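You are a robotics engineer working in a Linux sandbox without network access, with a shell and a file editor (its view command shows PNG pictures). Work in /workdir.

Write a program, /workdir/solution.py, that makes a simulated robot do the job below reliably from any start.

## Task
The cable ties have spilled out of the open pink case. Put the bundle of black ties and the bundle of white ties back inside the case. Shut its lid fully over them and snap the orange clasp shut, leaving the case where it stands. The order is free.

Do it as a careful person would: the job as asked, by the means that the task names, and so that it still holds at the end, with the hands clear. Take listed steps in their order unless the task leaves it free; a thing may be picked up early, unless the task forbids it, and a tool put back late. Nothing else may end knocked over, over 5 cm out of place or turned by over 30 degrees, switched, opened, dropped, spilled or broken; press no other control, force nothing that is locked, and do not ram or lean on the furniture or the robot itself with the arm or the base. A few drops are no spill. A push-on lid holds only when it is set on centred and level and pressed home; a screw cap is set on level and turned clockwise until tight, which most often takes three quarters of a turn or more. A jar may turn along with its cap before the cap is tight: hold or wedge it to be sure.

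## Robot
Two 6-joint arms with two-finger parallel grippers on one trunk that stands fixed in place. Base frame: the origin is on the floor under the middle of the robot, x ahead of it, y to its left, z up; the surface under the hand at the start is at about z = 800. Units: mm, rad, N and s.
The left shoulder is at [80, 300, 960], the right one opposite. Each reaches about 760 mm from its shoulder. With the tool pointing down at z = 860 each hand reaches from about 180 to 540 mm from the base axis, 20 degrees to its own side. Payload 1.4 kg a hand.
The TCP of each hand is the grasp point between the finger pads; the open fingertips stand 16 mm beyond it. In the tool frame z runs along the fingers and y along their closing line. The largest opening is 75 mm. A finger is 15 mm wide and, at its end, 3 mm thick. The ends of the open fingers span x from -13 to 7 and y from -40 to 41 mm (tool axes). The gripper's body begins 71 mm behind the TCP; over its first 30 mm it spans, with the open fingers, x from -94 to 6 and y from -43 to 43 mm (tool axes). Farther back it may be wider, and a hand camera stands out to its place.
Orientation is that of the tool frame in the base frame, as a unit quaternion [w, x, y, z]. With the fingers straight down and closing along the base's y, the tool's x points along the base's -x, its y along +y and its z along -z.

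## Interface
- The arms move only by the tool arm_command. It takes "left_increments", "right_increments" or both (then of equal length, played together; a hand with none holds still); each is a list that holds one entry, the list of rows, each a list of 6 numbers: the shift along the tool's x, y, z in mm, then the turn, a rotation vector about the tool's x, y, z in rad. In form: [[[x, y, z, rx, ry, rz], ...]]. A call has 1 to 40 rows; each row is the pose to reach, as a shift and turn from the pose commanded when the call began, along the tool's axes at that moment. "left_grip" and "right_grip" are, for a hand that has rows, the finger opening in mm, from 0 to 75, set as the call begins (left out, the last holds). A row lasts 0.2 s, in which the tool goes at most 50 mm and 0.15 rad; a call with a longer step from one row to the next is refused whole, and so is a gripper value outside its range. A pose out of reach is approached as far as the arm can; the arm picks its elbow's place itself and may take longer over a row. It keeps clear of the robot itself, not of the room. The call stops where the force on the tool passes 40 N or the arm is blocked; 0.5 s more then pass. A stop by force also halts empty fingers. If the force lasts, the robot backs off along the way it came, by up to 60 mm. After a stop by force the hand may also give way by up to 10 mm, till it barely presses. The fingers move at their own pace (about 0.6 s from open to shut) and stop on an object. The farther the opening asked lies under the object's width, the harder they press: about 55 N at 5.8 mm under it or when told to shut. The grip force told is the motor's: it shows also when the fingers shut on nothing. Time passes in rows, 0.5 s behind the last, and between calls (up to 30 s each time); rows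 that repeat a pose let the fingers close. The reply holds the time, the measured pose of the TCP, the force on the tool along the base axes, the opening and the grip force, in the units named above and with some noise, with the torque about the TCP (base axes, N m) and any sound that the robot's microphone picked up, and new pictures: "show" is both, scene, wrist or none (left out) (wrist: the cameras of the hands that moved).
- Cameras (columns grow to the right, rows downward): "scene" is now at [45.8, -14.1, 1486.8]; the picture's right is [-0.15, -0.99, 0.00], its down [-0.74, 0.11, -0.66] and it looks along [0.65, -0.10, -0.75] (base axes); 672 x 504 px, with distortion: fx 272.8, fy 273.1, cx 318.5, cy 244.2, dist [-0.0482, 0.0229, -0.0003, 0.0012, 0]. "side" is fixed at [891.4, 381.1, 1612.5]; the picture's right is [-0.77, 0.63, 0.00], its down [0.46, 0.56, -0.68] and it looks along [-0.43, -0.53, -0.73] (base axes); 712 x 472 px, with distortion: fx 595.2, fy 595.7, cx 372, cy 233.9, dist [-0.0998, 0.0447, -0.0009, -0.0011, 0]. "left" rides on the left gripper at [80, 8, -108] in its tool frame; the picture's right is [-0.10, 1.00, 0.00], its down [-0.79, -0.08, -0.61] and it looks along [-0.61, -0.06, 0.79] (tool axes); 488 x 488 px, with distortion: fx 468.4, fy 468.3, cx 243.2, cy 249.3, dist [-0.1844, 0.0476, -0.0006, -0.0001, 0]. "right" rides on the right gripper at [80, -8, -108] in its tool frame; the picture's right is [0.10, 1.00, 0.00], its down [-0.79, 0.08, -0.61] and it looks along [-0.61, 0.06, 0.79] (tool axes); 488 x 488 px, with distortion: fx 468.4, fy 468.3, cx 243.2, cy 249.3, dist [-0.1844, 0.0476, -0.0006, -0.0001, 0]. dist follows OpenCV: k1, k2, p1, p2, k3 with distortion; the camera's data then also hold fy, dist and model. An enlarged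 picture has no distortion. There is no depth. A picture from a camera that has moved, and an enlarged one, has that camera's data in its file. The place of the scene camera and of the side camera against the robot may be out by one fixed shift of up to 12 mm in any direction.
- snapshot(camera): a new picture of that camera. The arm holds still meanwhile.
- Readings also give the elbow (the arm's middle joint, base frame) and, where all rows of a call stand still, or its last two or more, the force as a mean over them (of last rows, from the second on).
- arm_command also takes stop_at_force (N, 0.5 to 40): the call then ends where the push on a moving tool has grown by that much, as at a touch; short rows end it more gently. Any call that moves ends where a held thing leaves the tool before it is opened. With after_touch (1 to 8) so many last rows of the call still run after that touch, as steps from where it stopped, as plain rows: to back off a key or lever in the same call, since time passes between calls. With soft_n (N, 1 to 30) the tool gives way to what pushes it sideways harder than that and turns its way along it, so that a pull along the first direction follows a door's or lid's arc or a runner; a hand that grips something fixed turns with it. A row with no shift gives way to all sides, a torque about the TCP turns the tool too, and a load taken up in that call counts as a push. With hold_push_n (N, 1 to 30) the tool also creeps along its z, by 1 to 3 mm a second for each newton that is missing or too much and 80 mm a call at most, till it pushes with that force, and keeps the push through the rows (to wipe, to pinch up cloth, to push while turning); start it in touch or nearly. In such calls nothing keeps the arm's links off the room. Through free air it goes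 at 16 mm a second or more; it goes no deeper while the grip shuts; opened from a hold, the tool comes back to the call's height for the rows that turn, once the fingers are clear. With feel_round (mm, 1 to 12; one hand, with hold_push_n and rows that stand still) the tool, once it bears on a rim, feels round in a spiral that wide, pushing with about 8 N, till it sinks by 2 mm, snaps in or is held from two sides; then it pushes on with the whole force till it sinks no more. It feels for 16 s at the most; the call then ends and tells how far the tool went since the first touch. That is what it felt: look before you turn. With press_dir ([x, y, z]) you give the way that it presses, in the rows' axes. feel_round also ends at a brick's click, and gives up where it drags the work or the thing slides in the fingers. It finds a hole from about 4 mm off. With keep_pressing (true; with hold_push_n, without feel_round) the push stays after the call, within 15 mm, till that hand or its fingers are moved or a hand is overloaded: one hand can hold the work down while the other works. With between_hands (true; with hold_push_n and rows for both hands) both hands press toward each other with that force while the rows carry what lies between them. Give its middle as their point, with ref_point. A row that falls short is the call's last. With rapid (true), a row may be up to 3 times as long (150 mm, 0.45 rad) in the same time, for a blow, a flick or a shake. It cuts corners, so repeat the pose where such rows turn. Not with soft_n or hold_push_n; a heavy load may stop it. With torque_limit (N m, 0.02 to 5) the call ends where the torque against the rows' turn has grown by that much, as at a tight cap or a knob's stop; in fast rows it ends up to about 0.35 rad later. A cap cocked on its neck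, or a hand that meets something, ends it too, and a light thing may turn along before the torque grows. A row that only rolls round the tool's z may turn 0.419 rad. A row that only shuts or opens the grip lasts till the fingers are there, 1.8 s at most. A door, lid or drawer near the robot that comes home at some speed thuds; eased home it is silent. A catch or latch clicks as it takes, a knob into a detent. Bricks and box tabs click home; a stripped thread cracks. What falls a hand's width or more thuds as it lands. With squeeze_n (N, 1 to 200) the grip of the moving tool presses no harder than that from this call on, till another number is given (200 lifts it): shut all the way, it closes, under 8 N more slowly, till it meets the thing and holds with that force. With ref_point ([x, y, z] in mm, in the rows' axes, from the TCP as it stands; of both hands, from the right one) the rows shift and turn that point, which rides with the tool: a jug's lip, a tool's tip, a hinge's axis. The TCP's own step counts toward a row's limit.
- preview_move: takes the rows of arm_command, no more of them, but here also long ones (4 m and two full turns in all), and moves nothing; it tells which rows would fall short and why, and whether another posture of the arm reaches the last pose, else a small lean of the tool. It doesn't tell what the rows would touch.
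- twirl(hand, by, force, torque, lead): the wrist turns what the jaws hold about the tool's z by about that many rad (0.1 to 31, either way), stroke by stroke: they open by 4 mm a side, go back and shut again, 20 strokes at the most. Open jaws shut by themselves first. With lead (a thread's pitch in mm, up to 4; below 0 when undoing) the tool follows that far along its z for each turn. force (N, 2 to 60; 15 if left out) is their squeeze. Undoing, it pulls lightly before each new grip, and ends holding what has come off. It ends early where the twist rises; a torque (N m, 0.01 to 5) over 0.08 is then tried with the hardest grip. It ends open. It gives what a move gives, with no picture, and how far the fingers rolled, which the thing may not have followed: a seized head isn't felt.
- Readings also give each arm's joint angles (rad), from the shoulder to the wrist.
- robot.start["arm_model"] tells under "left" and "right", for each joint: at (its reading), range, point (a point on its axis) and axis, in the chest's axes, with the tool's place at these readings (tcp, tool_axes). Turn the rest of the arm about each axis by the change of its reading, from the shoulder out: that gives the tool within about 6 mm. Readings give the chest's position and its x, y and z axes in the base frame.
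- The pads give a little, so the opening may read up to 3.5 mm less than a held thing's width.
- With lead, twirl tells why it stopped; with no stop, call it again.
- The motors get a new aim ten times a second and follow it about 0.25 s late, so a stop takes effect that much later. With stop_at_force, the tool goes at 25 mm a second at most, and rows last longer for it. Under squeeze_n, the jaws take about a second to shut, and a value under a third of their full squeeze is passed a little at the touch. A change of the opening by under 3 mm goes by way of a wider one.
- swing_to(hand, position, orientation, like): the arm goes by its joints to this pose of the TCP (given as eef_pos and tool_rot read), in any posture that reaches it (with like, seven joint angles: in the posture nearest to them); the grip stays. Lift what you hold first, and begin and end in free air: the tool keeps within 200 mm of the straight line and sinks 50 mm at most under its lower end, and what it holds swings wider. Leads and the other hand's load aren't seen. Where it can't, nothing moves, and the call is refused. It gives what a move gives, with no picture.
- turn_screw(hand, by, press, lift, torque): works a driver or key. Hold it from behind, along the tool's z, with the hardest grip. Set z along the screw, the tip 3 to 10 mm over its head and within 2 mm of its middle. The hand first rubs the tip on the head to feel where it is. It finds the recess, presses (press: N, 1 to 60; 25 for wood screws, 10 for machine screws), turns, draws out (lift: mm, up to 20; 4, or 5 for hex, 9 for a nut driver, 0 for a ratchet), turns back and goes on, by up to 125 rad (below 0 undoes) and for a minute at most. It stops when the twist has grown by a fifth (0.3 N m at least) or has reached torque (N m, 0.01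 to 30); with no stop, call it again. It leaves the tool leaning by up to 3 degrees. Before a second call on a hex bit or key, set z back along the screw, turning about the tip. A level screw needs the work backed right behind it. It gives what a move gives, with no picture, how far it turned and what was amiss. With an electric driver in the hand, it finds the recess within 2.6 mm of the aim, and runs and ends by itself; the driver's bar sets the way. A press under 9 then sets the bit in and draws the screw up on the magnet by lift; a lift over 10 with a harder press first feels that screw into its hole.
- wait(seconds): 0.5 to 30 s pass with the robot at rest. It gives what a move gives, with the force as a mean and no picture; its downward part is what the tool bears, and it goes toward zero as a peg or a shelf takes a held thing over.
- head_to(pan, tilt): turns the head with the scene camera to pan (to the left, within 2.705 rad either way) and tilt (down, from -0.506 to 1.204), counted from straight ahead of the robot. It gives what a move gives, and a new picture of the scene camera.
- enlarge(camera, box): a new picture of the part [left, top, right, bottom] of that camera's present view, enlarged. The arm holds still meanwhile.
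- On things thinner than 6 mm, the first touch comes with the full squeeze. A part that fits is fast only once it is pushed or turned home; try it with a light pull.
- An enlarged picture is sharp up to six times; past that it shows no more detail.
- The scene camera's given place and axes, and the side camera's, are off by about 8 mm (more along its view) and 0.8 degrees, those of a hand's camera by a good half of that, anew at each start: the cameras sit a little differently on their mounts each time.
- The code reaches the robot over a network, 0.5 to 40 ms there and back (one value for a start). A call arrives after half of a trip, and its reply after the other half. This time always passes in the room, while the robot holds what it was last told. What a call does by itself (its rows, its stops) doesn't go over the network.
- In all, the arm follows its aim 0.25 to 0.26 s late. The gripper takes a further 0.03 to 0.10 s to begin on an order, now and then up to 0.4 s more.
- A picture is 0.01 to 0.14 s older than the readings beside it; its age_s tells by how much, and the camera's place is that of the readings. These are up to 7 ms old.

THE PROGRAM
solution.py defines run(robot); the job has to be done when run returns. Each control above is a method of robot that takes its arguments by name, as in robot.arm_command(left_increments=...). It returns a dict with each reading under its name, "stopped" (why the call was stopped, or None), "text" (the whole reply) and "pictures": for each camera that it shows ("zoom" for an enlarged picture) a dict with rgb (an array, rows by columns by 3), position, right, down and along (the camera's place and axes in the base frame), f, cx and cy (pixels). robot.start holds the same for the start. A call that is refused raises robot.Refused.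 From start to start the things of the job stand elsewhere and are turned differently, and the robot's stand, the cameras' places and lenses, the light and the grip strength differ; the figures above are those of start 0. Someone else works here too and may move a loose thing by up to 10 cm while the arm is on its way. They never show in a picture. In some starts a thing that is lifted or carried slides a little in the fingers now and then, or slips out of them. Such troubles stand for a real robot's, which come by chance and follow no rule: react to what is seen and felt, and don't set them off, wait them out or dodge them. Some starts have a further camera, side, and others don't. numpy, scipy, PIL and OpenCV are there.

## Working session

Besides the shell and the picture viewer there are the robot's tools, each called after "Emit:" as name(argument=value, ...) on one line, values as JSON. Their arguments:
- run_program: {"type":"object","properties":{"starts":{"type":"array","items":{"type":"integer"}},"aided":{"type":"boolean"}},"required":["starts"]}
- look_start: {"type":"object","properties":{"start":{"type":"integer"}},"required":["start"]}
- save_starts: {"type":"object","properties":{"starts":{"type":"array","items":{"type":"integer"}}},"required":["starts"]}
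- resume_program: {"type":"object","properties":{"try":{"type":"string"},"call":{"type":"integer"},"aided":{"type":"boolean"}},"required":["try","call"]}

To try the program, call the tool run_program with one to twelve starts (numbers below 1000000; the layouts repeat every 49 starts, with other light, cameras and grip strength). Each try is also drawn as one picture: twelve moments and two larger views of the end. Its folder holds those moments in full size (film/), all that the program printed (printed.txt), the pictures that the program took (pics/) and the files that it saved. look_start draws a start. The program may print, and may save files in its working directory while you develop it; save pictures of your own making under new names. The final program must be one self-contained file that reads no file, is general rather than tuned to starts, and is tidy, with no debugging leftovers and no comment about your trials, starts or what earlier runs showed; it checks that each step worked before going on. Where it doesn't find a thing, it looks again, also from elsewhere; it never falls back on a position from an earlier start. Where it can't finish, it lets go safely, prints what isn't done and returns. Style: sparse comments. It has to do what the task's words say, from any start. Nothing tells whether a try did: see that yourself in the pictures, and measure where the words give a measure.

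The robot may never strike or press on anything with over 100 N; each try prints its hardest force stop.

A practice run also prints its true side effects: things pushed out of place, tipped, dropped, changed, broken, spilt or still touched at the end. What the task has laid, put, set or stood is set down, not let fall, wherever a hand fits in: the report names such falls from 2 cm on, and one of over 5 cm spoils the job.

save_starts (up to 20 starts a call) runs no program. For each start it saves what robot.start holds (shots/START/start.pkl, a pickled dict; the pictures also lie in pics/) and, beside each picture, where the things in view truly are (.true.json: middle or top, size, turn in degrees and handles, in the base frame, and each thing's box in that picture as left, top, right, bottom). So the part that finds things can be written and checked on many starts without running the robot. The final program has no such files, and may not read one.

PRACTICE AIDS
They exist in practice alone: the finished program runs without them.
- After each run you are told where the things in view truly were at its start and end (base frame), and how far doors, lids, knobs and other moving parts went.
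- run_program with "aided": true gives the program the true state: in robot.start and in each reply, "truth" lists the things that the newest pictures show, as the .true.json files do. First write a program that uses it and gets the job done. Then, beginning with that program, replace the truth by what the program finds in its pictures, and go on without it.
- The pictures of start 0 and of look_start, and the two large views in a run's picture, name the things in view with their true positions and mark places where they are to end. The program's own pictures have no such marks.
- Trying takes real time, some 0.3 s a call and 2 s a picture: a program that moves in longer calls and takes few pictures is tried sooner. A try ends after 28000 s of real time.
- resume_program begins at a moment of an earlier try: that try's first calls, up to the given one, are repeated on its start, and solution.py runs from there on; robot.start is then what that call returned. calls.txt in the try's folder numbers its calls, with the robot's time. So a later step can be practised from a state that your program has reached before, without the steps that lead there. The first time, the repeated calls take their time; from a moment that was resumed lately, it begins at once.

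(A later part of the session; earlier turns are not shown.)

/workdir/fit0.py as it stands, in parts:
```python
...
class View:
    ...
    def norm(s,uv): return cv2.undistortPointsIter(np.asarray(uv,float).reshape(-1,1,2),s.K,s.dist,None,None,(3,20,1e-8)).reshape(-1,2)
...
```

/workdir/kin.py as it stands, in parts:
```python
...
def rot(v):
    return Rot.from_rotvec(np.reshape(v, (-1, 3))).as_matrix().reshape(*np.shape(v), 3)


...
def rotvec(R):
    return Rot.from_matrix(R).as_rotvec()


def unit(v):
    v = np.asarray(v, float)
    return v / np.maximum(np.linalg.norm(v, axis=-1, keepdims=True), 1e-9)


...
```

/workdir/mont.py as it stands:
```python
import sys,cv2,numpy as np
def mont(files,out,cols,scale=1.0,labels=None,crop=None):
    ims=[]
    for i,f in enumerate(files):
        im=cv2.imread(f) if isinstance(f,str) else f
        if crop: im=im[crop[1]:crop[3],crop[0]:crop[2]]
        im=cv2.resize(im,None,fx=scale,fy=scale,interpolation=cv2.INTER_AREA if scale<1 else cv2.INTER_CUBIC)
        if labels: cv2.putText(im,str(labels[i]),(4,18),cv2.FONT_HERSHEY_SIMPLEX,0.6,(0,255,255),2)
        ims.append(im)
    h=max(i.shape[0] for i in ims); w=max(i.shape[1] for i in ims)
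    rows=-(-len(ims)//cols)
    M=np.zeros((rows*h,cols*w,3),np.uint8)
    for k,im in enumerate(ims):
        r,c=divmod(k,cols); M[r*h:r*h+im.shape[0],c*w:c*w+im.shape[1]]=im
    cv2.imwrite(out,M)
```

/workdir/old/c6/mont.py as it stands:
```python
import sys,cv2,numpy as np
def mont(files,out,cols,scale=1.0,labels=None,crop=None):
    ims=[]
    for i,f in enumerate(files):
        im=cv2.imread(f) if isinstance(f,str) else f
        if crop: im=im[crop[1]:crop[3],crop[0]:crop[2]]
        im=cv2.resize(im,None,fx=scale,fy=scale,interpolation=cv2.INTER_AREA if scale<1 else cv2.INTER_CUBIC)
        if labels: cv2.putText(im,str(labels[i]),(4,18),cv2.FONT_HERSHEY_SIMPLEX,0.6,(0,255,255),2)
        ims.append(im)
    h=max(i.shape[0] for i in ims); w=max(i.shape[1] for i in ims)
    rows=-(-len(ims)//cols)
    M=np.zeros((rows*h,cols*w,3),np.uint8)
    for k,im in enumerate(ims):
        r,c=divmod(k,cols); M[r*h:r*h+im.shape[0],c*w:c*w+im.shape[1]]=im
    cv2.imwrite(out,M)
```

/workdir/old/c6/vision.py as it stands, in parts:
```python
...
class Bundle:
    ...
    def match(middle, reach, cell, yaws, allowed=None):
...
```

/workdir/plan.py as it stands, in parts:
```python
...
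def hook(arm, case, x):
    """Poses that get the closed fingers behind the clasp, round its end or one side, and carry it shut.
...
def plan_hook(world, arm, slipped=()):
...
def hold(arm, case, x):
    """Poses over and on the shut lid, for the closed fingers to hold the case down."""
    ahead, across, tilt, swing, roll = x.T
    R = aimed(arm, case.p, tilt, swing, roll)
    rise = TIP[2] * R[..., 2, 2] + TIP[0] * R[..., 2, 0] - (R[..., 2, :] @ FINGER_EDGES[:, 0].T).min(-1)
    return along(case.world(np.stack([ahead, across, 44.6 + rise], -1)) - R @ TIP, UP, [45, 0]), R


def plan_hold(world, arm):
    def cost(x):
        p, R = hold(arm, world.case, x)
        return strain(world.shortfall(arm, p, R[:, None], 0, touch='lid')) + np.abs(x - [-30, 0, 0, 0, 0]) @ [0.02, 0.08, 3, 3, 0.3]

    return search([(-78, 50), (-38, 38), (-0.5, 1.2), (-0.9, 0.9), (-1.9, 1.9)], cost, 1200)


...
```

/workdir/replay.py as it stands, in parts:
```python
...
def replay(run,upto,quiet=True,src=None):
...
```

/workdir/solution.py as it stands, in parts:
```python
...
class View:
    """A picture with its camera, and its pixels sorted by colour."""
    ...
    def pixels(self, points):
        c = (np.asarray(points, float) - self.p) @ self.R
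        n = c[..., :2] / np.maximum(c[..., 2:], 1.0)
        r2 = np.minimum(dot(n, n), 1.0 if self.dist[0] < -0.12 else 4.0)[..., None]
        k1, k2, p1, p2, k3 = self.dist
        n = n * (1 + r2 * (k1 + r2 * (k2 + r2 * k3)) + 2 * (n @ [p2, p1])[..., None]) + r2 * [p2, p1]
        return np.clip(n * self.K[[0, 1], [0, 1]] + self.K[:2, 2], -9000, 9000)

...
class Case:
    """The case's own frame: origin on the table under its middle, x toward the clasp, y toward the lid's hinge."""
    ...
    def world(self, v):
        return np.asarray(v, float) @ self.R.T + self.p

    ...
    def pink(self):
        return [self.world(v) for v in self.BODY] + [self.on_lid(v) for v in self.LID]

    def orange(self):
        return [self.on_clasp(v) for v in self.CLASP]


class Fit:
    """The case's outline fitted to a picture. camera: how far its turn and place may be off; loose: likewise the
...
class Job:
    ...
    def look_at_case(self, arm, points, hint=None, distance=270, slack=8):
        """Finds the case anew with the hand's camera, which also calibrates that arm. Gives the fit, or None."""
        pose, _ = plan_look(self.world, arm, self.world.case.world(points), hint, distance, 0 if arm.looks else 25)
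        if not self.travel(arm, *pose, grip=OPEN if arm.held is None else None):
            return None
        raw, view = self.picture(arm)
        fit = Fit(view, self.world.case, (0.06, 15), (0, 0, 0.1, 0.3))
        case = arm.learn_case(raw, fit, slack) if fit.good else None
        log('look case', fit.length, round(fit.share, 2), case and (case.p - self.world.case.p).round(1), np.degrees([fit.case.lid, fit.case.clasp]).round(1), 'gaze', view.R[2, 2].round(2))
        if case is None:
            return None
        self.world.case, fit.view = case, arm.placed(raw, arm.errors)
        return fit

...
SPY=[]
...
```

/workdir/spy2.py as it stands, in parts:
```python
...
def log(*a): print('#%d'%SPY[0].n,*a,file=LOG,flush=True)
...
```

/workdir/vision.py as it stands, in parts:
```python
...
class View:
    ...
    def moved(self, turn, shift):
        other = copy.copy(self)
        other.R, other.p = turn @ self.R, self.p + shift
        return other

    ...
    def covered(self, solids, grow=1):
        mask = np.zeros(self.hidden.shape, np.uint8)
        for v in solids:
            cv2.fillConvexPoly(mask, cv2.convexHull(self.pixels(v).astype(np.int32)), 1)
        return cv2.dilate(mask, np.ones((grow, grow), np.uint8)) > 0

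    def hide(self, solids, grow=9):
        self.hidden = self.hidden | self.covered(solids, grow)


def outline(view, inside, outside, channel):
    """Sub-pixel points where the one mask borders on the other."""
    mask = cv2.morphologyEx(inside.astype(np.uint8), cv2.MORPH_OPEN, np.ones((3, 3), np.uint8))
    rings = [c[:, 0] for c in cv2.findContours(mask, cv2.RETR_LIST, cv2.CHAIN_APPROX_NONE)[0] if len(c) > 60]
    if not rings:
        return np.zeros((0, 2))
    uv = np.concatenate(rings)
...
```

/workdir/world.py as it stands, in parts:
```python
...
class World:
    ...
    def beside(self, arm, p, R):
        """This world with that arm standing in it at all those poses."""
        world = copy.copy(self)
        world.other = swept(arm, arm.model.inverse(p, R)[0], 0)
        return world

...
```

View /workdir/v/pic.png

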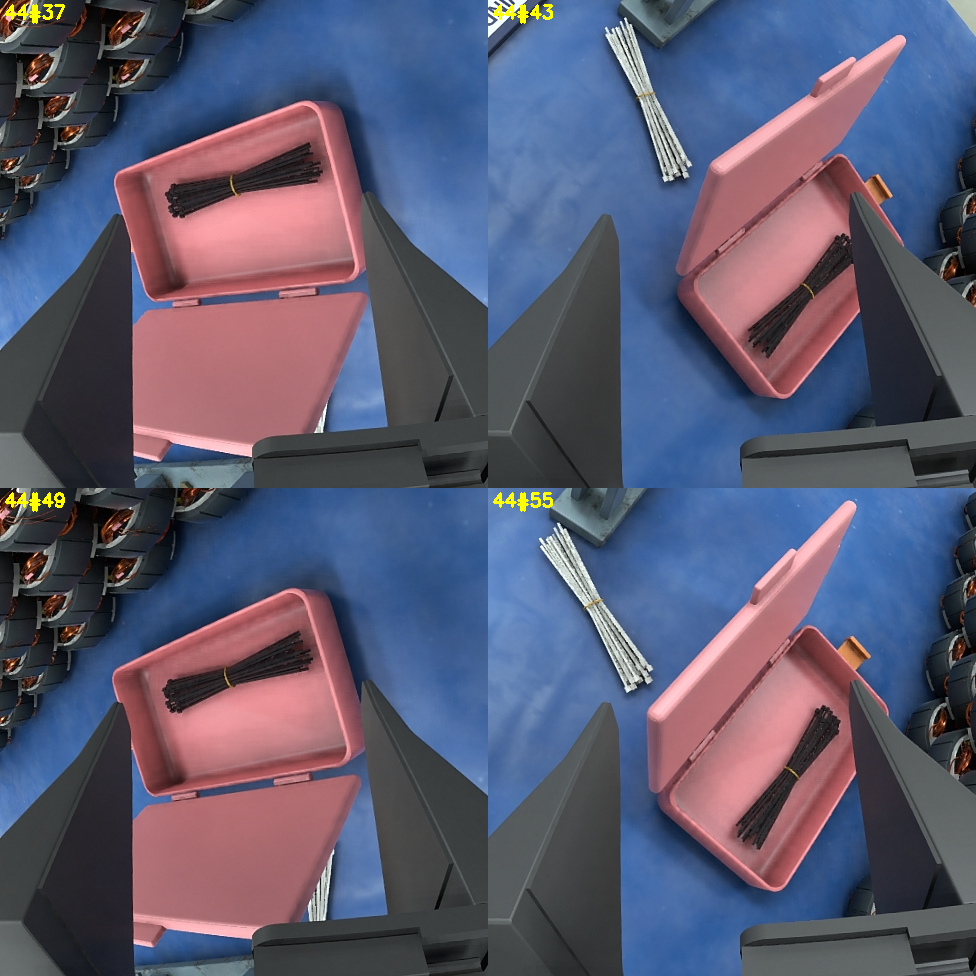

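```bash
cd /workdir && cat t67.py replay.py spy2.py exp10.py build.py; ls runs/042_start44 runs/042_start44/pics | head -60
```

```text
import pickle,sys,numpy as np,cv2
from plan import *
from arm import *
from mont import mont
np.set_printoptions(suppress=True,linewidth=220,precision=1)
L=pickle.load(open('runs/038_start36/log.pkl','rb')); O=pickle.load(open('runs/040_start36/out.pkl','rb'))
REC={r[0]:r for r in pickle.load(open('v/rec_038_start36.pkl','rb'))}
class Rb: start=L[0][2]
arm=Arm(Rb,'left'); ims=[];lab=[]
for i,(w,s) in O.items():
    n,_,a,b,e,q,aim,c=REC[i]; arm.errors=e; arm.model=arm.nominal.adjusted(e); arm.take(w)
    raw=View(s['pictures']['left']); view=arm.placed(raw,e); case=Case(c[0],*c[1:])
    T={t['name']:t for t in L[i-1][2]['truth']}
    case.clasp=np.radians(70 if i<95 else 18); case.lid=0
    balls,radii=arm_balls(arm,arm.q,arm.gap)
    view.hide(np.split((balls[:FINGERS, None] + block((-1,1),(-1,1),(-1,1)) * radii[:FINGERS, None, None] * 0.6).reshape(-1, 3), 2),5)
    fit=Fit(view,case,(0.06,15),(0,0,0.1,0.3))
    p,R=arm.pose(); tip=p+R@TIP
    true=fit.view.p+fit.view.R@view.R.T@(tip-view.p)
    print(i,fit.good,fit.length,round(fit.share,2),'model',case.local(tip),'seen',case.local(true),'turn',np.degrees(rotvec(fit.view.R@view.R.T)),np.degrees([fit.case.lid,fit.case.clasp]))
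    im=s['pictures']['left']['rgb'][...,::-1].copy()
    for v in fit.case.pink()+fit.case.orange(): cv2.polylines(im,[cv2.convexHull(fit.view.pixels(v).astype(np.int32))],True,(0,255,0),1)
    for uv in view.pixels(p+FINGER_EDGES.reshape(-1,3)@R.T): cv2.circle(im,tuple(uv.astype(int)),2,(0,0,255),-1)
    ims.append(im); lab.append(str(i))
mont(ims,'v/pic.png',3,0.9,lab)
"""replay(run, upto): re-runs the run's own solution.py on its logged replies; returns (module, job) at call number upto."""
import pickle,sys,types,os,re
import numpy as np
np.set_printoptions(suppress=True,linewidth=200,precision=2)
class End(Exception): pass
def replay(run,upto,quiet=True,src=None):
    L=pickle.load(open(f'runs/{run}/log.pkl','rb'))
    text=src or open(f'runs/{run}/solution.py').read()
    text=text.replace("LOG=open('log.txt','w')","LOG=open('/dev/null','w')" if quiet else "import sys; LOG=sys.stdout")
    m=types.ModuleType('m'); exec(text,m.__dict__)
    class R:
        start=L[0][2]; n=0
        class Refused(Exception): pass
        def __getattr__(s,name):
            def f(**kw):
                if R.n>=upto: raise End()
                R.n+=1
                assert L[R.n][0]==name,(R.n,L[R.n][0],name)
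                return L[R.n][2]
            return f
    S=m.Spy(R()); m.SPY.append(S); jobs=[]
    init=m.Job.__init__
    def new(self,robot): init(self,robot); jobs.append(self)
    m.Job.__init__=new
    try: m.main(S)
    except End: pass
    return m,jobs[0],L
import pickle
np.set_printoptions(suppress=True,linewidth=200,precision=2)
class Spy:
    def __init__(s,robot):
        s.r=robot; s.start=robot.start; s.Refused=robot.Refused; s.T={}; s.n=0; s.log=[('start',{},robot.start)]; s.note(robot.start); s.T0=dict(s.T)
    def note(s,o):
        for t in o.get('truth',[]): s.T[t['name']]=t
    def __getattr__(s,name):
        def f(**kw):
            o=getattr(s.r,name)(**kw); s.n+=1; s.note(o); s.log.append((name,kw,o)); s.o=o
            extra={k:v for k,v in o.items() if ('sound' in k or 'heard' in k or 'reach' in k)}
            if extra or o.get('stopped'): log('   !!',o.get('stopped'),extra)
            return o
        return f
    def state(s):
        if 'pink case' not in s.T0: return ''
        T=s.T; c=T['pink case']; c0=s.T0['pink case']
        return 'case d%s dyaw %s tilt %s lid %s clasp %s'%(np.array(c['centre'])-c0['centre'],c['yaw']-c0['yaw'],c['tilt'],T['pink case lid']['now'],T.get('orange case clasp',{}).get('now'))
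    def bundle(s,colour):
        if 'pink case' not in s.T or colour+' cable tie bundle' not in s.T: return ''
        c=s.T['pink case']; t=s.T[colour+' cable tie bundle']; case=Case(c['centre'],np.radians(c['yaw']))
        return 'TRUE %s yaw %d tilt %s'%(case.local(np.array(t['centre'])).round(),(t['yaw']-c['yaw']+90)%180-90,t.get('tilt'))
    def in_hand(s,arm,colour,middle,axes):
        t=s.T.get(colour+' cable tie bundle')
        if not t: return ''
        p,R=arm.pose(); A=R@axes
        return 'INHAND %s yaw %d tilt %s'%(((np.array(t['centre'])-p-R@middle)@A).round(),(t['yaw']-np.degrees(np.arctan2(A[1,0],A[0,0]))+90)%180-90,t.get('tilt'))
    def save(s): pickle.dump(s.log,open('log.pkl','wb'))
SPY=[]
def log(*a): print('#%d'%SPY[0].n,*a,file=LOG,flush=True)
LOG=open('log.txt','w')
def run(robot):
    S=Spy(robot); SPY.append(S)
    try: main(S)
    finally: S.save()
import sys,re
mods=sys.argv[1:]
head=[];body=[]
for m in mods:
    L=open(m+'.py').read().split('\n'); keep=[]
    for l in L:
        if re.match(r'from \w+ import \*',l): continue
        if re.match(r'(import|from) ',l):
            if l not in head: head.append(l)
            continue
        keep.append(l)
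    body.append('\n'.join(keep).strip('\n'))
std=sorted(h for h in head if h.split()[1] in('copy','itertools','math','time','pickle','collections'))
rest=sorted((h for h in head if h not in std),key=lambda h:(h.startswith('from'),h))
doc=open('doc.txt').read() if 'task' in mods else ''
open('solution.py','w').write(doc+'\n'.join(std)+'\n\n'+'\n'.join(rest)+'\n\n'+'\n\n\n'.join(body)+'\n')
runs/042_start44:
calls.txt
film
film.png
log.pkl
log.txt
pics
printed.txt
solution.py

runs/042_start44/pics:
000_left.json
000_left.png
000_right.json
000_right.png
000_scene.json
000_scene.png
000_side.json
000_side.png
004_scene.json
004_scene.png
005_zoom.json
005_zoom.png
009_right.json
009_right.png
013_right.json
013_right.png
017_right.json
017_right.png
030_right.json
030_right.png
034_right.json
034_right.png
043_right.json
043_right.png
049_left.json
049_left.png
052_scene.json
052_scene.png
053_zoom.json
053_zoom.png
057_left.json
057_left.png
060_scene.json
060_scene.png
061_zoom.json
061_zoom.png
065_left.json
065_left.png
068_scene.json
068_scene.png
069_zoom.json
069_zoom.png
073_left.json
073_left.png
076_scene.json
076_scene.png
077_zoom.json
077_zoom.png
```

```bash
cd /workdir && cat > t70.py <<'EOF'
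import pickle,sys,numpy as np,cv2
from replay import *
from mont import mont
run=sys.argv[1]; upto=int(sys.argv[2])
text=open(f'runs/{run}/solution.py').read()
text=text.replace("        fit = Fit(view, self.world.case, (0.06, 15), (0, 0, 0.1, 0.3))\n","        fit = Fit(view, self.world.case, (0.06, 15), (0, 0, 0.1, 0.3))\n        KEEP.append((SPY[0].n,arm.side,arm.looks,dict(view.__dict__),dict(self.world.case.__dict__),fit.good,arm.errors.copy()))\n")
text+="\nKEEP=[]\n"
m,job,L=replay(run,upto,src=text)
pickle.dump(m.KEEP,open(f'v/looks_{run}.pkl','wb'))
ims=[];lab=[]
for n,side,looks,vd,cd,good,e in m.KEEP:
    v=m.View.__new__(m.View); v.__dict__=vd; c=m.Case.__new__(m.Case); c.__dict__=cd
    print(n,side,looks,good,np.degrees(e[:6]),e[6:11],np.degrees(e[11:14]),e[14:])
    im=v.rgb[...,::-1].astype(np.uint8).copy(); im[v.hidden]//=2
    for s in c.pink()+c.orange(): cv2.polylines(im,[cv2.convexHull(v.pixels(s).astype(np.int32))],True,(0,255,0),1)
    ims.append(im); lab.append(f'{n} {side}')
mont(ims,'v/pic.png',4,0.7,lab)
EOF
OMP_NUM_THREADS=1 python3 t70.py 042_start44 58
```

```text
Stopped: the hand camera does not find the case. Not done: putting the bundles in, shutting the lid, shutting the clasp.
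7 right 0 True [ 0.  0.  0. -0.  0. -0.] [0. 0. 0. 0. 0.] [-0.03  0.03  0.11] [ 1.01 -2.08  2.34]
10 right 1 True [ 0.32 -0.38 -0.12  0.82 -0.67  1.35] [ 0.21 -0.1  -5.21  5.99  0.27] [-0.04  0.02  0.1 ] [ 0.92 -1.93  2.3 ]
23 right 2 True [ 0.81  0.08 -0.21  0.55 -0.16  2.06] [ 1.32 -1.04 -6.14  3.45 -0.61] [-0.07 -0.02  0.12] [ 1.   -1.98  2.36]
33 right 3 True [ 0.8   0.09 -0.2   0.56 -0.19  2.06] [ 1.38 -0.97 -6.24  3.41 -0.74] [-0.05 -0.03  0.12] [ 1.01 -1.94  2.37]
37 left 0 False [0. 0. 0. 0. 0. 0.] [0. 0. 0. 0. 0.] [-0.06  0.07  0.08] [5.6  0.43 1.59]
43 left 0 False [0. 0. 0. 0. 0. 0.] [0. 0. 0. 0. 0.] [-0.06  0.07  0.08] [5.6  0.43 1.59]
49 left 0 False [-0.  0.  0. -0.  0. -0.] [0. 0. 0. 0. 0.] [-0.08  0.07  0.11] [5.08 0.52 1.62]
55 left 0 False [-0.  0.  0. -0.  0. -0.] [0. 0. 0. 0. 0.] [-0.08  0.07  0.11] [5.08 0.52 1.62]
```

View /workdir/v/pic.png

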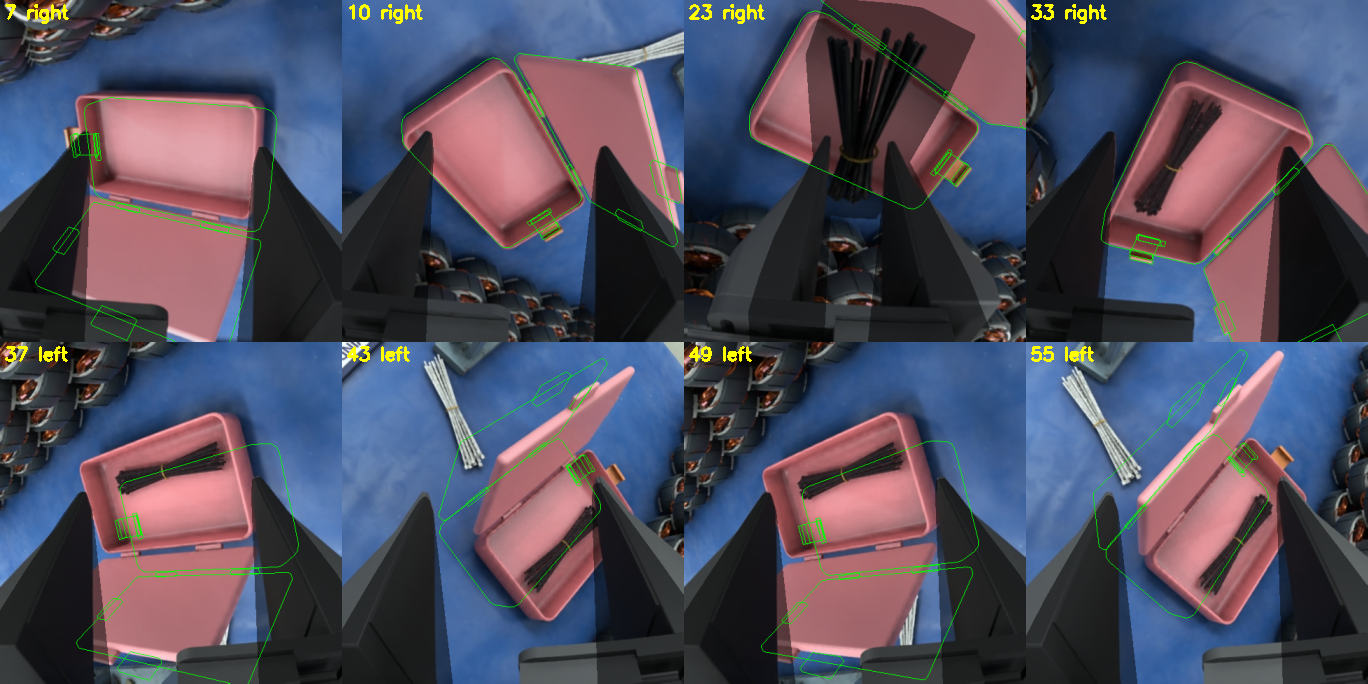

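```bash
cd /workdir && python3 - <<'EOF'
import re
s=open('vision.py').read()
s=s.replace('''        self.hidden = self.hidden | self.covered(solids, grow)
''','''        self.hidden = self.hidden | self.covered(solids, grow)

    def aligned(self, solids, reach=130):
        """This view, turned so that the solids cover as much pink and as little table as they can."""
        evidence = (self.pink.astype(np.float32) - self.blue) * ~self.hidden
        scores = cv2.matchTemplate(np.pad(evidence, reach), self.covered(solids).astype(np.float32), cv2.TM_CCORR)
        right, down = (np.array(cv2.minMaxLoc(scores)[3]) - reach) / self.K[0, 0]
        return self.moved(rot(self.R @ [down, -right, 0]), 0)
''')
open('vision.py','w').write(s)
EOF
cat > t71.py <<'EOF'
import pickle,sys,glob,time,numpy as np
from vision import *
np.set_printoptions(suppress=True,linewidth=200,precision=2)
rng=np.random.default_rng(0)
tot=np.zeros(4)
for f in sorted(glob.glob('v/looks_*.pkl')):
  for n,side,looks,vd,cd,good,e in pickle.load(open(f,'rb')):
    if looks>1: continue
    v=View.__new__(View); v.__dict__=vd; c=Case.__new__(Case); c.__dict__=cd
    ref=Fit(v.aligned(c.pink()),c,(0.06,15),(0,0,0.1,0.3))
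    res=[]
    for k in range(6):
        w=ref.view.moved(rot(unit(rng.normal(size=3))*0.17),rng.normal(size=3)*15)
        fs=[Fit(w,c,(0.06,15),(0,0,0.1,0.3)),Fit(w,c,(0.06,15),(0,0,0.1,0.3),(35,12,4,1.2)),Fit(w.aligned(c.pink()),c,(0.06,15),(0,0,0.1,0.3))]
        res.append([g.good and np.linalg.norm(rotvec(g.view.R@ref.view.R.T))<0.02 for g in fs]+[any(g.good and np.linalg.norm(rotvec(g.view.R@ref.view.R.T))>=0.02 for g in fs)])
    tot+=np.sum(res,0)
    print(f[8:-4],n,side,good,ref.good,ref.length,round(ref.share,2),np.degrees(rotvec(ref.view.R@v.R.T)),ref.view.p-v.p,np.sum(res,0))
print(tot)
EOF
export OMP_NUM_THREADS=1; (python3 t70.py 042_start27 90 >/dev/null; python3 t70.py 042_start36 60 >/dev/null;python3 t70.py 042_start2 60 >/dev/null ) & (python3 t70.py 042_start21 60 >/dev/null; python3 t70.py 042_start11 60 >/dev/null; python3 t70.py 042_start14 60 >/dev/null) ; wait; python3 t71.py
```

```text
042_start11 7 right True True 1032 0.99 [-1.16 -1.09 -1.19] [  8.28 -15.85   0.27] [4 6 6 1]
042_start11 10 right True True 1032 1.0 [-0.38 -0.01  0.13] [-0.2  -0.3  -0.97] [1 3 5 4]
042_start11 50 left True True 868 0.99 [0.25 1.39 0.35] [ 14.89 -15.95  -0.73] [3 5 3 4]
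042_start11 53 left True True 848 1.0 [-0.45 -0.72  0.46] [-5.9  -1.98 -1.1 ] [3 6 6 1]
042_start14 7 right True True 484 0.99 [ 0.64  4.67 -1.59] [-1.41  2.76  6.81] [3 5 5 2]
042_start14 10 right True True 828 0.99 [ 0.15  0.32 -0.09] [ 1.16 -1.06  1.35] [3 5 6 1]
042_start2 7 right True True 856 1.0 [-1.63 -2.2   0.71] [-3.27 -1.56 -0.07] [1 5 6 2]
042_start2 10 right True True 900 1.0 [0.07 0.22 0.35] [0.35 0.97 0.26] [3 6 6 0]
042_start21 7 right True True 960 1.0 [-3.52  2.44  4.46] [ -4.25 -14.06   1.49] [1 5 6 0]
042_start21 10 right True True 1028 0.99 [-0.31  0.17 -0.08] [ 0.33  0.61 -0.31] [2 6 6 1]
042_start21 40 left True True 936 1.0 [ 1.09  0.32 -2.62] [-11.59   2.57   3.04] [3 5 6 0]
042_start21 43 left True True 664 1.0 [-0.23  0.52  0.33] [-0.91 -1.31 -1.89] [1 1 2 6]
042_start27 7 right True True 920 1.0 [-1.23  0.14  0.76] [15.53  0.04  1.31] [0 0 1 6]
042_start27 10 right True True 736 1.0 [ 0.11 -0.2   0.51] [ 1.99 -2.93 -1.12] [3 3 3 4]
042_start27 76 left True True 580 1.0 [3.73 0.02 0.29] [21.41  0.44 -6.17] [1 2 3 5]
042_start27 79 left True True 624 1.0 [ 0.39  0.48 -0.18] [-1.22 -2.49  1.7 ] [5 6 5 1]
042_start36 7 right True True 532 0.98 [-0.12 -2.47 -1.44] [-12.29   7.73   7.34] [2 4 6 2]
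042_start36 10 right True True 716 1.0 [-0.34 -1.3  -0.04] [-5.86  3.51 -9.66] [2 6 6 0]
042_start36 39 left True True 584 0.99 [ 2.19  2.64 -2.98] [5.45 2.56 1.07] [4 5 6 1]
042_start36 42 left True True 668 0.99 [ 0.14  0.14 -0.24] [ 1.76 -0.29 -0.61] [5 6 6 1]
042_start44 7 right True True 620 0.99 [ 0.96  0.3  -0.69] [-9.25  8.26  1.98] [2 5 5 1]
042_start44 10 right True True 1012 0.99 [-0.25  0.02 -0.33] [ 0.18  1.06 -4.31] [3 6 6 0]
042_start44 37 left False True 824 1.0 [5.16 2.27 0.67] [ -0.56  11.37 -18.98] [2 5 6 2]
042_start44 43 left False True 940 1.0 [5.62 0.57 0.16] [-4.69  3.74 -5.28] [1 5 6 0]
042_start44 49 left False True 828 1.0 [5.38 2.28 0.81] [ -0.42   8.75 -17.52] [5 6 6 0]
042_start44 55 left False True 952 1.0 [5.43 1.19 0.36] [-4.86  3.69 -7.72] [2 6 6 0]
[ 65. 123. 134.  45.]
```

```bash
cd /workdir && python3 - <<'EOF'
s=open('task.py').read()
s=s.replace('''        fit = Fit(view, self.world.case, (0.06, 15), (0, 0, 0.1, 0.3))
        case = arm''','''        fit = max((Fit(v, self.world.case, (0.06, 15), (0, 0, 0.1, 0.3)) for v in (view, view.aligned(self.world.case.pink()))),
                  key=lambda f: f.length * f.share)
        case = arm''')
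open('task.py','w').write(s)
EOF
cat runs/042_start27/log.txt | sed -n '/lid/,$p' | cut -c1-200 | tail -50; echo; cat runs/042_start23/log.txt | sed -n '/plan_lid/,$p' | cut -c1-200
```

```text
#64 plan_lid right [44.6  24.36  0.35  0.1  -0.   -0.06] 1.5
#68    !! None {'heard': 'thud'}
#73 survey black [ 369.06 -180.72  806.  ] 0.19
#73 survey white [647.57 221.2  806.  ] 0.35
#73 lid 0.22833655442790832 case d[0. 0. 0.] dyaw 0.0 tilt 0 lid -0.0 clasp 70.0
#73 share 8 right [-29.9    0.28   0.45   0.    -0.07]
#76 look case 580 1.0 [-0.2  0.   0. ] [-1.5 73.3] gaze -0.8
#79 look case 624 1.0 [1.4 0.6 0. ] [-1.1 73.1] gaze -0.83
#79 share 10 left [-29.31  -0.06   0.02  -0.01  -0.81]
#88 look case 516 1.0 [-3.4  0.7  0. ] [-0.7 72.4] gaze -0.71
#88 clasp 2.04 72.41880245744842 case d[0. 0. 0.] dyaw 0.0 tilt 0 lid -0.0 clasp 70.0
#88 hook [ 8.01  1.09  0.68 -1.78  0.89  8.5 ] 41 0.9733507704622345
#97 look case 416 0.96 [-2.5 -1.1  0. ] [ 0.2 69.3] gaze -0.61
#97 clasp 1.68 69.33521702038358 case d[0. 1. 0.] dyaw 1.0 tilt 0 lid -0.0 clasp 70.0
#97 hook [ 7.02  1.1   0.69 -1.77  0.54  9.34] 53 1.0053539726332394
#107 look case 416 0.93 [ 1.  -0.2  0. ] [-0.1 70.2] gaze -0.63
#107 clasp 1.57 70.23449380867046 case d[4. 1. 0.] dyaw 3.0 tilt 0 lid -0.0 clasp 70.0
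#107 hook [10.96  1.09  0.52  1.86 -0.58  9.02] 56 0.2028030922098
#117 look case 464 1.0 [7.4 3.2 0. ] [-0.4 71.2] gaze -0.72
#117 clasp 2.2 71.1774728241051 case d[4. 1. 0.] dyaw 3.0 tilt 0 lid -0.0 clasp 70.0
#122 survey black [ 373.52 -182.11  806.  ] 0.2
#122 survey white [647.57 221.1  806.  ] 0.35
#122 clasp in survey 70.45058558979555 case d[4. 1. 0.] dyaw 3.0 tilt 0 lid -0.0 clasp 70.0
#122 share 10 right [-30.21  -0.29   0.19   0.    -1.74]
#132 look case 536 1.0 [-4.8 -0.7  0. ] [-1.6 71.5] gaze -0.81
#132 clasp 1.41 71.51476869226786 case d[4. 1. 0.] dyaw 3.0 tilt 0 lid -0.0 clasp 70.0
#132 hook [11.19  0.92 -0.19  1.52  0.88  7.72] 10 0.8111547147414614
#141 look case 348 1.0 [3.8 2.3 0. ] [-0.   0.7] gaze -0.78
#141 clasp 0.69 0.7280264272829273 case d[5. 1. 0.] dyaw 4.0 tilt 0 lid -0.0 clasp 0.0
#141 hook [12.    0.19  0.01 -0.7  -0.17 11.  ] 1 0.6142441487807322
#153 look case 488 0.92 [-3.3 -1.6  0. ] [-0.   4.1] gaze -0.79
#153 clasp 0.77 4.1299977180816025 case d[5. 1. 0.] dyaw 4.0 tilt 0 lid -0.0 clasp 1.1
#153 hook [12.    0.17  0.05  0.14 -1.13 11.  ] 5 3.4296598722734766e-05
#164 look case 592 1.0 [1.1 0.5 0. ] [-0.5 38.1] gaze -0.79
#164 clasp 0.67 38.073445193876545 case d[6. 2. 0.] dyaw 4.0 tilt 0 lid -0.0 clasp 36.3
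#164 hook [12.    0.86 -0.29  1.11  1.07  7.98] 8 0.8109886447439614
#175 look case 404 1.0 [2.8 2.2 0. ] [-0.1  0.7] gaze -0.8
#175 clasp 0.83 0.6575061450221432 case d[7. 2. 0.] dyaw 4.0 tilt 0 lid -0.0 clasp 0.0
#175 hook [12.    0.86  0.05 -0.09  0.89 10.22] 5 0.770369560321766
#185 look case 540 0.94 [-1.6 -3.1  0. ] [-0.7  2.8] gaze -0.79
#185 clasp 0.61 2.797715564501188 case d[7. 2. 0.] dyaw 4.0 tilt 0 lid -0.0 clasp 0.0
#190 survey black [ 376.12 -182.5   806.  ] 0.21
#190 survey white [647.57 221.2  806.  ] 0.35
#190 clasp in survey 1.2425868841299699 case d[7. 2. 0.] dyaw 4.0 tilt 0 lid -0.0 clasp 0.0

#70 plan_lid right [-43.79  24.2    0.8    0.38  -0.01   0.04] 4.9
#74    !! None {'heard': 'thud'}
#79 survey black [ 577.28 -267.36  806.  ] 0.16
#79 survey white [620.16 144.21 806.  ] 0.32
#79 lid -0.13642200530709597 case d[ 1. -7.  0.] dyaw 1.0 tilt 0 lid -0.0 clasp 70.0
#79 slide [-39.4  21.7   0. ] case d[ 1. -7.  0.] dyaw 1.0 tilt 0 lid -0.0 clasp 70.0
#79 plan_shove right [-13.49  18.36   0.78  -0.36   1.78] 14.2
#90 survey black [ 542.78 -261.    806.  ] 0.28
#90 survey white [620.21 144.31 806.  ] 0.32
#90 slide [-5.8 15.2  0. ] case d[-33.   0.   0.] dyaw 1.0 tilt 0 lid -0.0 clasp 70.0
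#90 share 37 right [-67.1    0.41   0.99   0.    -1.55]
#93 look case 532 1.0 [ 0.3 -0.   0. ] [-1.1 72.1] gaze -0.77
#96 look case 724 1.0 [0.5 1.4 0. ] [-1.5 75.1] gaze -0.83
#96 share 37 right [-72.74  -0.24   0.96  -0.    -1.54]
#105 look case 380 1.0 [ 0.3 -1.1  0. ] [-1.7 75.6] gaze -0.79
#105 clasp 2.65 75.63498116002111 case d[-33.   0.   0.] dyaw 1.0 tilt 0 lid -0.0 clasp 70.0
#105 hook [ 5.1   0.64 -0.31  1.71  1.2   8.26] 33 1.7192698020417878
#116 look case 372 1.0 [-11.6   2.9   0. ] [-1.5 74.6] gaze -0.78
#116 clasp 2.73 74.64504610292101 case d[-46.   5.   0.] dyaw 3.0 tilt 0 lid -0.0 clasp 70.0
#116 hook [ 8.08  0.58 -0.29  1.9   0.78  9.74] 37 1.7405811540330216
#127 look case 364 1.0 [-4.9  4.9  0. ] [-1.4 74.4] gaze -0.78
#127 clasp 2.6 74.42873412464552 case d[-51.   8.   0.] dyaw 3.0 tilt 0 lid -0.0 clasp 70.0
#127 hook [ 8.25  0.73  0.16 -1.37 -0.9   7.96] 40 1.941715441284118
#138 look case 392 0.98 [-13.3  -6.2   0. ] [-2.4 73.2] gaze -0.84
#138 clasp 1.77 73.16610866505111 case d[-65.   6.   0.] dyaw 3.0 tilt 0 lid -0.0 clasp 70.0
#143 survey black [ 513.31 -257.62  806.  ] 0.28
#143 survey white [620.22 144.28 806.  ] 0.32
#143 clasp in survey 69.9053530197158 case d[-65.   6.   0.] dyaw 3.0 tilt 0 lid -0.0 clasp 70.0
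#143 slide [-24.2  -6.1   0. ] case d[-65.   6.   0.] dyaw 3.0 tilt 0 lid -0.0 clasp 70.0
#143 plan_shove right [35.79 20.    0.6   0.    1.78] 3.3
#152 survey black [ 488.25 -261.5   806.  ] 0.19
#152 survey white [620.21 144.16 806.  ] 0.32
#152 slide [ 0.9 -3.3  0. ] case d[-90.   4.   0.] dyaw 3.0 tilt 0 lid -0.0 clasp 70.0
#152 share 15 right [-34.1    0.35   0.97   0.03  -1.06]
#160 look case 408 1.0 [1.8 1.1 0. ] [-1.1 74.5] gaze -0.81
#160 clasp 3.17 74.54558344185632 case d[-90.   4.   0.] dyaw 3.0 tilt 0 lid -0.0 clasp 70.0
#160 hook [11.63  0.4  -0.27  1.9   0.96 11.  ] 18 1.7454007229136166
#170 look case 376 1.0 [-7.3  0.5  0. ] [-1.2 74.3] gaze -0.8
#170 clasp 2.75 74.2699583813854 case d[-99.   7.   0.] dyaw 4.0 tilt 0 lid -0.0 clasp 70.0
#170 hook [12.    0.49 -0.13  1.78  0.13  9.46] 12 1.96930464973541
#182 look case 376 1.0 [-2.9 -0.1  0. ] [-2.5 -2.1] gaze -0.83
#182 clasp 1.0 -2.061741837658792 case d[-101.    6.    0.] dyaw 4.0 tilt 0 lid -0.0 clasp 0.0
#182 hook [12.    0.69  0.01 -0.28 -0.2  10.95] 1 0.7156687414361548
#193 look case 440 1.0 [-2.2  0.5  0. ] [-1.4  0.5] gaze -0.84
#193 clasp 0.76 0.457141388101774 case d[-103.    6.    0.] dyaw 4.0 tilt 0 lid -0.0 clasp 0.0
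#198 survey black [ 475.26 -258.93  806.  ] 0.22
#198 survey white [620.2  144.31 806.  ] 0.32
#198 clasp in survey -1.4868609275251425 case d[-103.    6.    0.] dyaw 4.0 tilt 0 lid -0.0 clasp 0.0
#198 slide [102.7 -12.5   0. ] case d[-103.    6.    0.] dyaw 4.0 tilt 0 lid -0.0 clasp 0.0
#198 plan_shove right [-1.79 20.    0.2  -0.01 -1.22] 0.5
#207 survey black [ 572.76 -270.    806.  ] 0.15
#207 survey white [620.19 144.09 806.  ] 0.32
#207 slide [7.  0.5 0. ] case d[-7. -7.  0.] dyaw 3.0 tilt 0 lid -0.0 clasp 0.0
```

```bash
cd /workdir && cat > t72.py <<'EOF'
import glob,re,sys
for f in sorted(glob.glob('runs/0[34]*_start*/log.txt')):
    seq=[]
    for l in open(f):
        m=re.match(r'#\d+ clasp (\S+) (\S+) case .* clasp (\S+)',l)
        if m and m[1]!='in':
            seq.append('%s(%.0f)'%(m[3],float(m[2])))
        m=re.match(r'#\d+ hook \[(.*)\] (\S+) (\S+)',l)
        if m:
            x=[float(v) for v in m[1].split()]
            seq.append('[s%d c%s o%.1f]'%(round(x[4]) if len(x)>4 else 9,m[2],float(m[3])))
        if 'share' in l: seq.append('|')
    if seq: print(f[5:-8],' '.join(seq))
EOF
python3 t72.py | cut -c1-330 | tail -70
```

```text
030_start23 | | 70.0(75) [s9 c50 o2.2] 33.9(27) 33.9(33) [s9 c9 o1.5] 0.0(1)
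031_start13 | 70.0(72) [s9 c9 o1.2] 0.0(2)
031_start42 | 70.0(71) [s9 c13 o1.8] 69.1(69) [s9 c13 o1.7] 51.2(54) [s9 c11 o1.5] 51.7(55) [s9 c10 o1.5] 19.6(21) | 19.7(21) [s9 c5 o0.7] 0.0(1)
032_start19 | 70.0(71) [s9 c8 o0.9] 0.0(1)
032_start20 | | 70.0(70) [s9 c3 o0.6] 0.0(0)
032_start25 | 70.0(75) [s9 c47 o2.1] 31.4(31) [s9 c8 o1.4] 0.0(1)
032_start43 | 70.0(75) [s9 c25 o2.0] 0.0(-0)
033_start15 | | 70.0(71) [s9 c17 o1.9] 70.0(71) [s9 c13 o1.8] 64.7(65) [s9 c12 o1.7] 60.7(62) [s9 c14 o1.6] 60.8(62) | 60.9(61) [s9 c11 o1.6] 51.2(51) [s9 c15 o1.4] 53.4(54) [s9 c11 o1.5] 57.4(57) | 57.5(59) [s9 c10 o1.5] 59.2(60) [s9 c10 o1.5] 58.3(59) | 58.3(60) [s9 c10 o1.5] 59.0(59) [s9 c10 o1.4] 61.1(61)
033_start22 | | 70.0(72) [s9 c4 o0.6] 0.0(0) 0.0(0) 0.0(1)
033_start31 | | 70.0(73) [s9 c35 o2.0] 3.1(5) [s9 c5 o0.7] 0.0(2)
033_start35 | | 70.0(71) [s9 c12 o1.7] 40.8(40) [s9 c7 o1.1] 0.0(1)
033_start38 | 70.0(72) [s9 c3 o0.6] 0.0(2)
033_start40 | 70.0(73) [s9 c41 o2.1] 44.3(47) [s9 c10 o1.7] 24.3(25) [s9 c7 o1.2] 2.9(2)
033_start46 | | 70.0(70) [s9 c12 o1.7] 44.9(44) [s9 c8 o1.3] 6.7(7) [s9 c2 o0.6] 0.1(1)
033_start48 | 70.0(73) 70.0(72) [s9 c3 o0.6] 0.0(0) 0.0(1)
033_start5 | 70.0(71) [s9 c11 o1.8] 41.7(43) [s9 c7 o0.9] 0.0(2)
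034_start1 | 70.0(73) [s1 c9 o0.6] 6.0(7) [s0 c3 o0.6] 0.0(1)
034_start13 | 70.0(72) [s-1 c7 o0.6] 0.0(1) [s0 c3 o0.6] 0.0(1)
034_start15 | | 70.0(42) [s0 c9 o1.2] 70.0(71) [s1 c26 o1.3] 1.3(2) [s1 c9 o0.6] 0.0(1)
034_start35 | | 70.0(72) [s-1 c19 o1.8] 70.0(71) [s0 c14 o1.8] 22.4(23) [s0 c4 o0.8] 0.0(1) [s0 c2 o0.6] 0.2(1)
034_start42 | 70.0(70) [s1 c24 o1.3] 11.0(12) [s0 c4 o0.6] 1.6(3)
034_start48 | 70.0(72) [s0 c3 o0.6] 5.1(6) [s0 c2 o0.3] 0.0(1)
034_start5 | 70.0(71) [s1 c9 o0.7] 10.7(12) [s0 c3 o0.6] 0.0(2)
037_start10 | | 70.0(71) [s0 c3 o0.6] 2.4(3) [s0 c3 o0.0] 2.4(3) [s1 c5 o0.0] 0.0(1)
037_start11 | 70.0(76) 70.0(76) 70.0(76) [s0 c5 o0.4] 70.0(76) 70.0(76) 70.0(72) [s-1 c8 o0.3] 70.0(72) 70.0(72) 70.0(72) [s1 c8 o0.6] 0.0(1) [s1 c6 o0.5] 0.0(1)
037_start12 | | 70.0(70) [s0 c3 o0.6] 6.3(8) [s0 c2 o0.5] 0.0(1)
037_start14 | | 70.0(71) [s0 c3 o0.6] 57.4(57) [s0 c3 o0.6] 37.0(38) [s0 c3 o0.6] 0.0(0) 0.0(0) 0.0(0) [s0 c2 o0.3] 0.0(0) 0.0(1)
037_start16 | 70.0(71) [s0 c3 o0.6] 14.8(17) [s0 c3 o0.0] 0.0(2) [s0 c3 o0.0] 0.0(1)
037_start2 | | 70.0(72) [s0 c4 o0.6] 17.7(0) 17.7(0) 17.7(19) [s0 c3 o0.5] 0.0(1) [s0 c3 o0.2] 0.0(1)
037_start3 | | 70.0(70) [s0 c6 o0.9] 0.0(1) [s0 c2 o0.6] 0.0(2)
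037_start6 | 70.0(71) [s0 c4 o0.6] 0.0(1) [s0 c2 o0.4] 0.0(2) [s1 c5 o0.6] 0.0(1)
037_start7 | 70.0(71) [s0 c3 o0.6] 0.0(1) [s0 c2 o0.3] 0.0(1)
037_start8 | | 70.0(72) [s0 c3 o0.6] 0.0(1) [s0 c3 o0.0] 0.0(1)
037_start9 | | 70.0(70) [s0 c7 o0.9] 7.9(10) [s0 c1 o0.6] 0.2(1)
038_start17 | 70.0(70) [s0 c4 o0.6] 12.9(15) [s0 c3 o0.5] 0.0(0) [s0 c3 o0.2] 0.0(2)
038_start21 | 70.0(70) [s0 c3 o0.6] 70.0(70) [s1 c7 o0.6] 70.0(70) 70.0(70) 70.0(70) [s-1 c6 o0.0] 70.0(70) | 70.0(71) [s0 c3 o0.6] 70.0(70) [s-1 c7 o0.0] 70.0(71) [s1 c7 o0.6] 70.0(72) | 70.0(72) [s0 c3 o0.6] 70.0(72) [s-1 c7 o0.1] 70.0(73) [s1 c7 o0.6] 70.0(71) | 70.0(73) [s0 c3 o0.6] 70.0(72) [s1 c9 o0.6] 0.0(1) [s1 c6 o0.0] 
038_start26 | 70.0(70) [s1 c11 o1.2] 11.0(12) [s0 c3 o0.6] 0.0(1)
038_start27 | | 70.0(74) [s1 c26 o0.7] 70.0(74) 70.0(73) [s1 c33 o0.7] 70.0(72) [s1 c42 o0.7] 70.0(71) | 70.0(71) [s0 c9 o1.0] 0.0(0) [s0 c2 o0.5] 0.1(0) 0.1(20) [s1 c7 o0.6] 0.0(2) [s-1 c5 o0.6] 0.0(3) [s1 c6 o0.5] 0.0(2)
038_start34 | | 70.0(71) [s0 c3 o0.6] 12.7(15) [s0 c2 o0.6] 0.0(1) [s0 c2 o0.4] 0.0(1)
038_start36 | 70.0(71) [s0 c3 o0.6] 23.9(25) [s0 c3 o0.0] 49.0(50) [s1 c6 o0.2] 56.6(57) [s-1 c8 o0.1] 64.7(55) | 64.8(67) [s0 c3 o0.6] 21.8(23) [s0 c3 o0.2] 56.9(57) [s1 c6 o0.5] 70.0(71) [s0 c31 o0.6] 51.4(53) [s0 c60 o0.3] 70.0(72) | 70.0(73) [s0 c4 o0.3] 19.7(21) [s0 c3 o0.0] 12.4(14) [s1 c7 o0.0] 7.7(10) [s-1 c10 o0.0] 0.0(
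038_start37 | | 70.0(71) [s0 c4 o0.6] 6.5(7) [s0 c2 o0.4] 0.0(1)
038_start39 | | 70.0(71) [s0 c5 o0.5] 6.3(6) [s0 c3 o0.0] 5.5(7) [s1 c6 o0.0] 1.6(3) [s-1 c7 o0.0] 0.0(0)
038_start41 | | 70.0(70) [s0 c4 o0.6] 0.0(0) [s0 c3 o0.6] 0.2(2) [s-1 c6 o0.6] 0.0(2)
038_start45 | | 70.0(72) [s0 c4 o0.6] 11.9(13) [s0 c3 o0.0] 0.0(1)
038_start60 | 70.0(72) [s0 c5 o0.6] 4.5(5) [s0 c2 o0.6] 0.0(1)
038_start67 | | 70.0(70) [s0 c4 o0.6] 12.5(0) 12.6(13) [s0 c3 o0.5] 12.6(14) [s1 c6 o0.6] 12.6(14) [s-1 c6 o0.0] 12.7(13) | 12.7(14) [s0 c2 o0.6] 0.0(-4)
042_start0 | | 70.0(68) [s0 c18 o2.0] 0.0(1) [s0 c2 o0.7] 0.0(2)
042_start11 | 70.0(71) [s0 c6 o0.9] 0.0(1) [s0 c3 o0.7] 0.0(1)
042_start14 | | 70.0(70) [s0 c5 o0.8] 0.0(2) [s0 c3 o0.8] 0.0(1)
042_start2 | | 70.0(71) [s0 c5 o0.8] 5.8(6) [s0 c4 o0.0] 0.0(0)
042_start21 | 70.0(74) [s0 c7 o1.2] 0.0(2) [s0 c2 o0.4] 0.0(1)
042_start23 | | 70.0(76) [s1 c33 o1.7] 70.0(75) [s1 c37 o1.7] 70.0(74) [s-1 c40 o1.9] 70.0(73) | 70.0(75) [s1 c18 o1.7] 70.0(74) [s0 c12 o2.0] 0.0(-2) [s0 c1 o0.7] 0.0(0)
042_start27 | | 70.0(72) [s1 c41 o1.0] 70.0(69) [s1 c53 o1.0] 70.0(70) [s-1 c56 o0.2] 70.0(71) | 70.0(72) [s1 c10 o0.8] 0.0(1) [s0 c1 o0.6] 1.1(4) [s-1 c5 o0.0] 36.3(38) [s1 c8 o0.8] 0.0(1) [s1 c5 o0.8] 0.0(3)
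042_start31 | | 70.0(72) [s-1 c9 o0.8] 22.4(24) [s-1 c8 o0.8] 8.6(10) [s-1 c7 o0.7] 0.0(0)
042_start36 | 70.0(72) [s0 c6 o0.8] 18.4(20) [s0 c5 o0.1] 0.0(1) [s0 c5 o0.0] 0.0(1)
042_start39 | | 70.0(70) [s0 c5 o0.8] 2.9(4) [s0 c4 o0.0] 0.0(1)
042_start67 | | 70.0(70) [s0 c5 o0.8] 6.2(7) [s0 c2 o0.8] 3.3(5) [s1 c5 o0.8] 0.0(1)
```

```bash
cd /workdir && cat > t73.py <<'EOF'
from replay import *
m,job,L=replay('042_start27',79)
w=job.world; R_,L_=job.arms
print(w.case.p,np.degrees(w.case.yaw))
for worker,holder in ((R_,L_),(L_,R_)):
    x,c=m.plan_hook(w,worker); print(worker.side,'free',x,c)
    p,R,_,over=m.hook(worker,w.case,x)
    y,more=m.plan_hold(w.beside(worker,p[[0,1,-2]],R),holder); print(' hold',y,more)
    w2=w.beside(holder,*m.hold(holder,w.case,y)); print(' again',m.plan_hook(w2,worker))
m,job,L=replay('042_start27',88)
w=job.world; R_,L_=job.arms
print(w.case.p,np.degrees(w.case.yaw),w.case.clasp)
print(m.plan_hook(w,L_)); o=w.other; w.other=None; print(m.plan_hook(w,L_))
EOF
OMP_NUM_THREADS=1 python3 t73.py
```

```text
[ 428.   -152.94  800.  ] 267.2395864893591
right free [11.31  0.85 -0.08  1.85  0.47  9.4 ] 9.127055872622861
 hold [-31.32   0.12   0.4    0.02  -0.04] 1.3015223749486837
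 again (array([10.73,  0.84, -0.03,  1.9 ,  0.33,  8.63]), np.float64(9.432199470948381))
left free [10.68  1.01  0.49  1.12  0.63 10.99] 9.6229950981518
 hold [-29.31  -0.06   0.02  -0.01  -0.81] 0.32837326837773334
 again (array([ 8.48,  1.1 ,  0.67, -1.77,  0.85, 11.  ]), np.float64(39.59145529876514))
[ 424.62 -152.26  800.  ] 268.1825062389062 1.2639465432338357
(array([ 8.01,  1.09,  0.68, -1.78,  0.89,  8.5 ]), np.float64(41.01640767569929))
(array([12.  ,  1.07,  0.56,  1.25,  0.55,  8.53]), np.float64(9.446199334950483))
```

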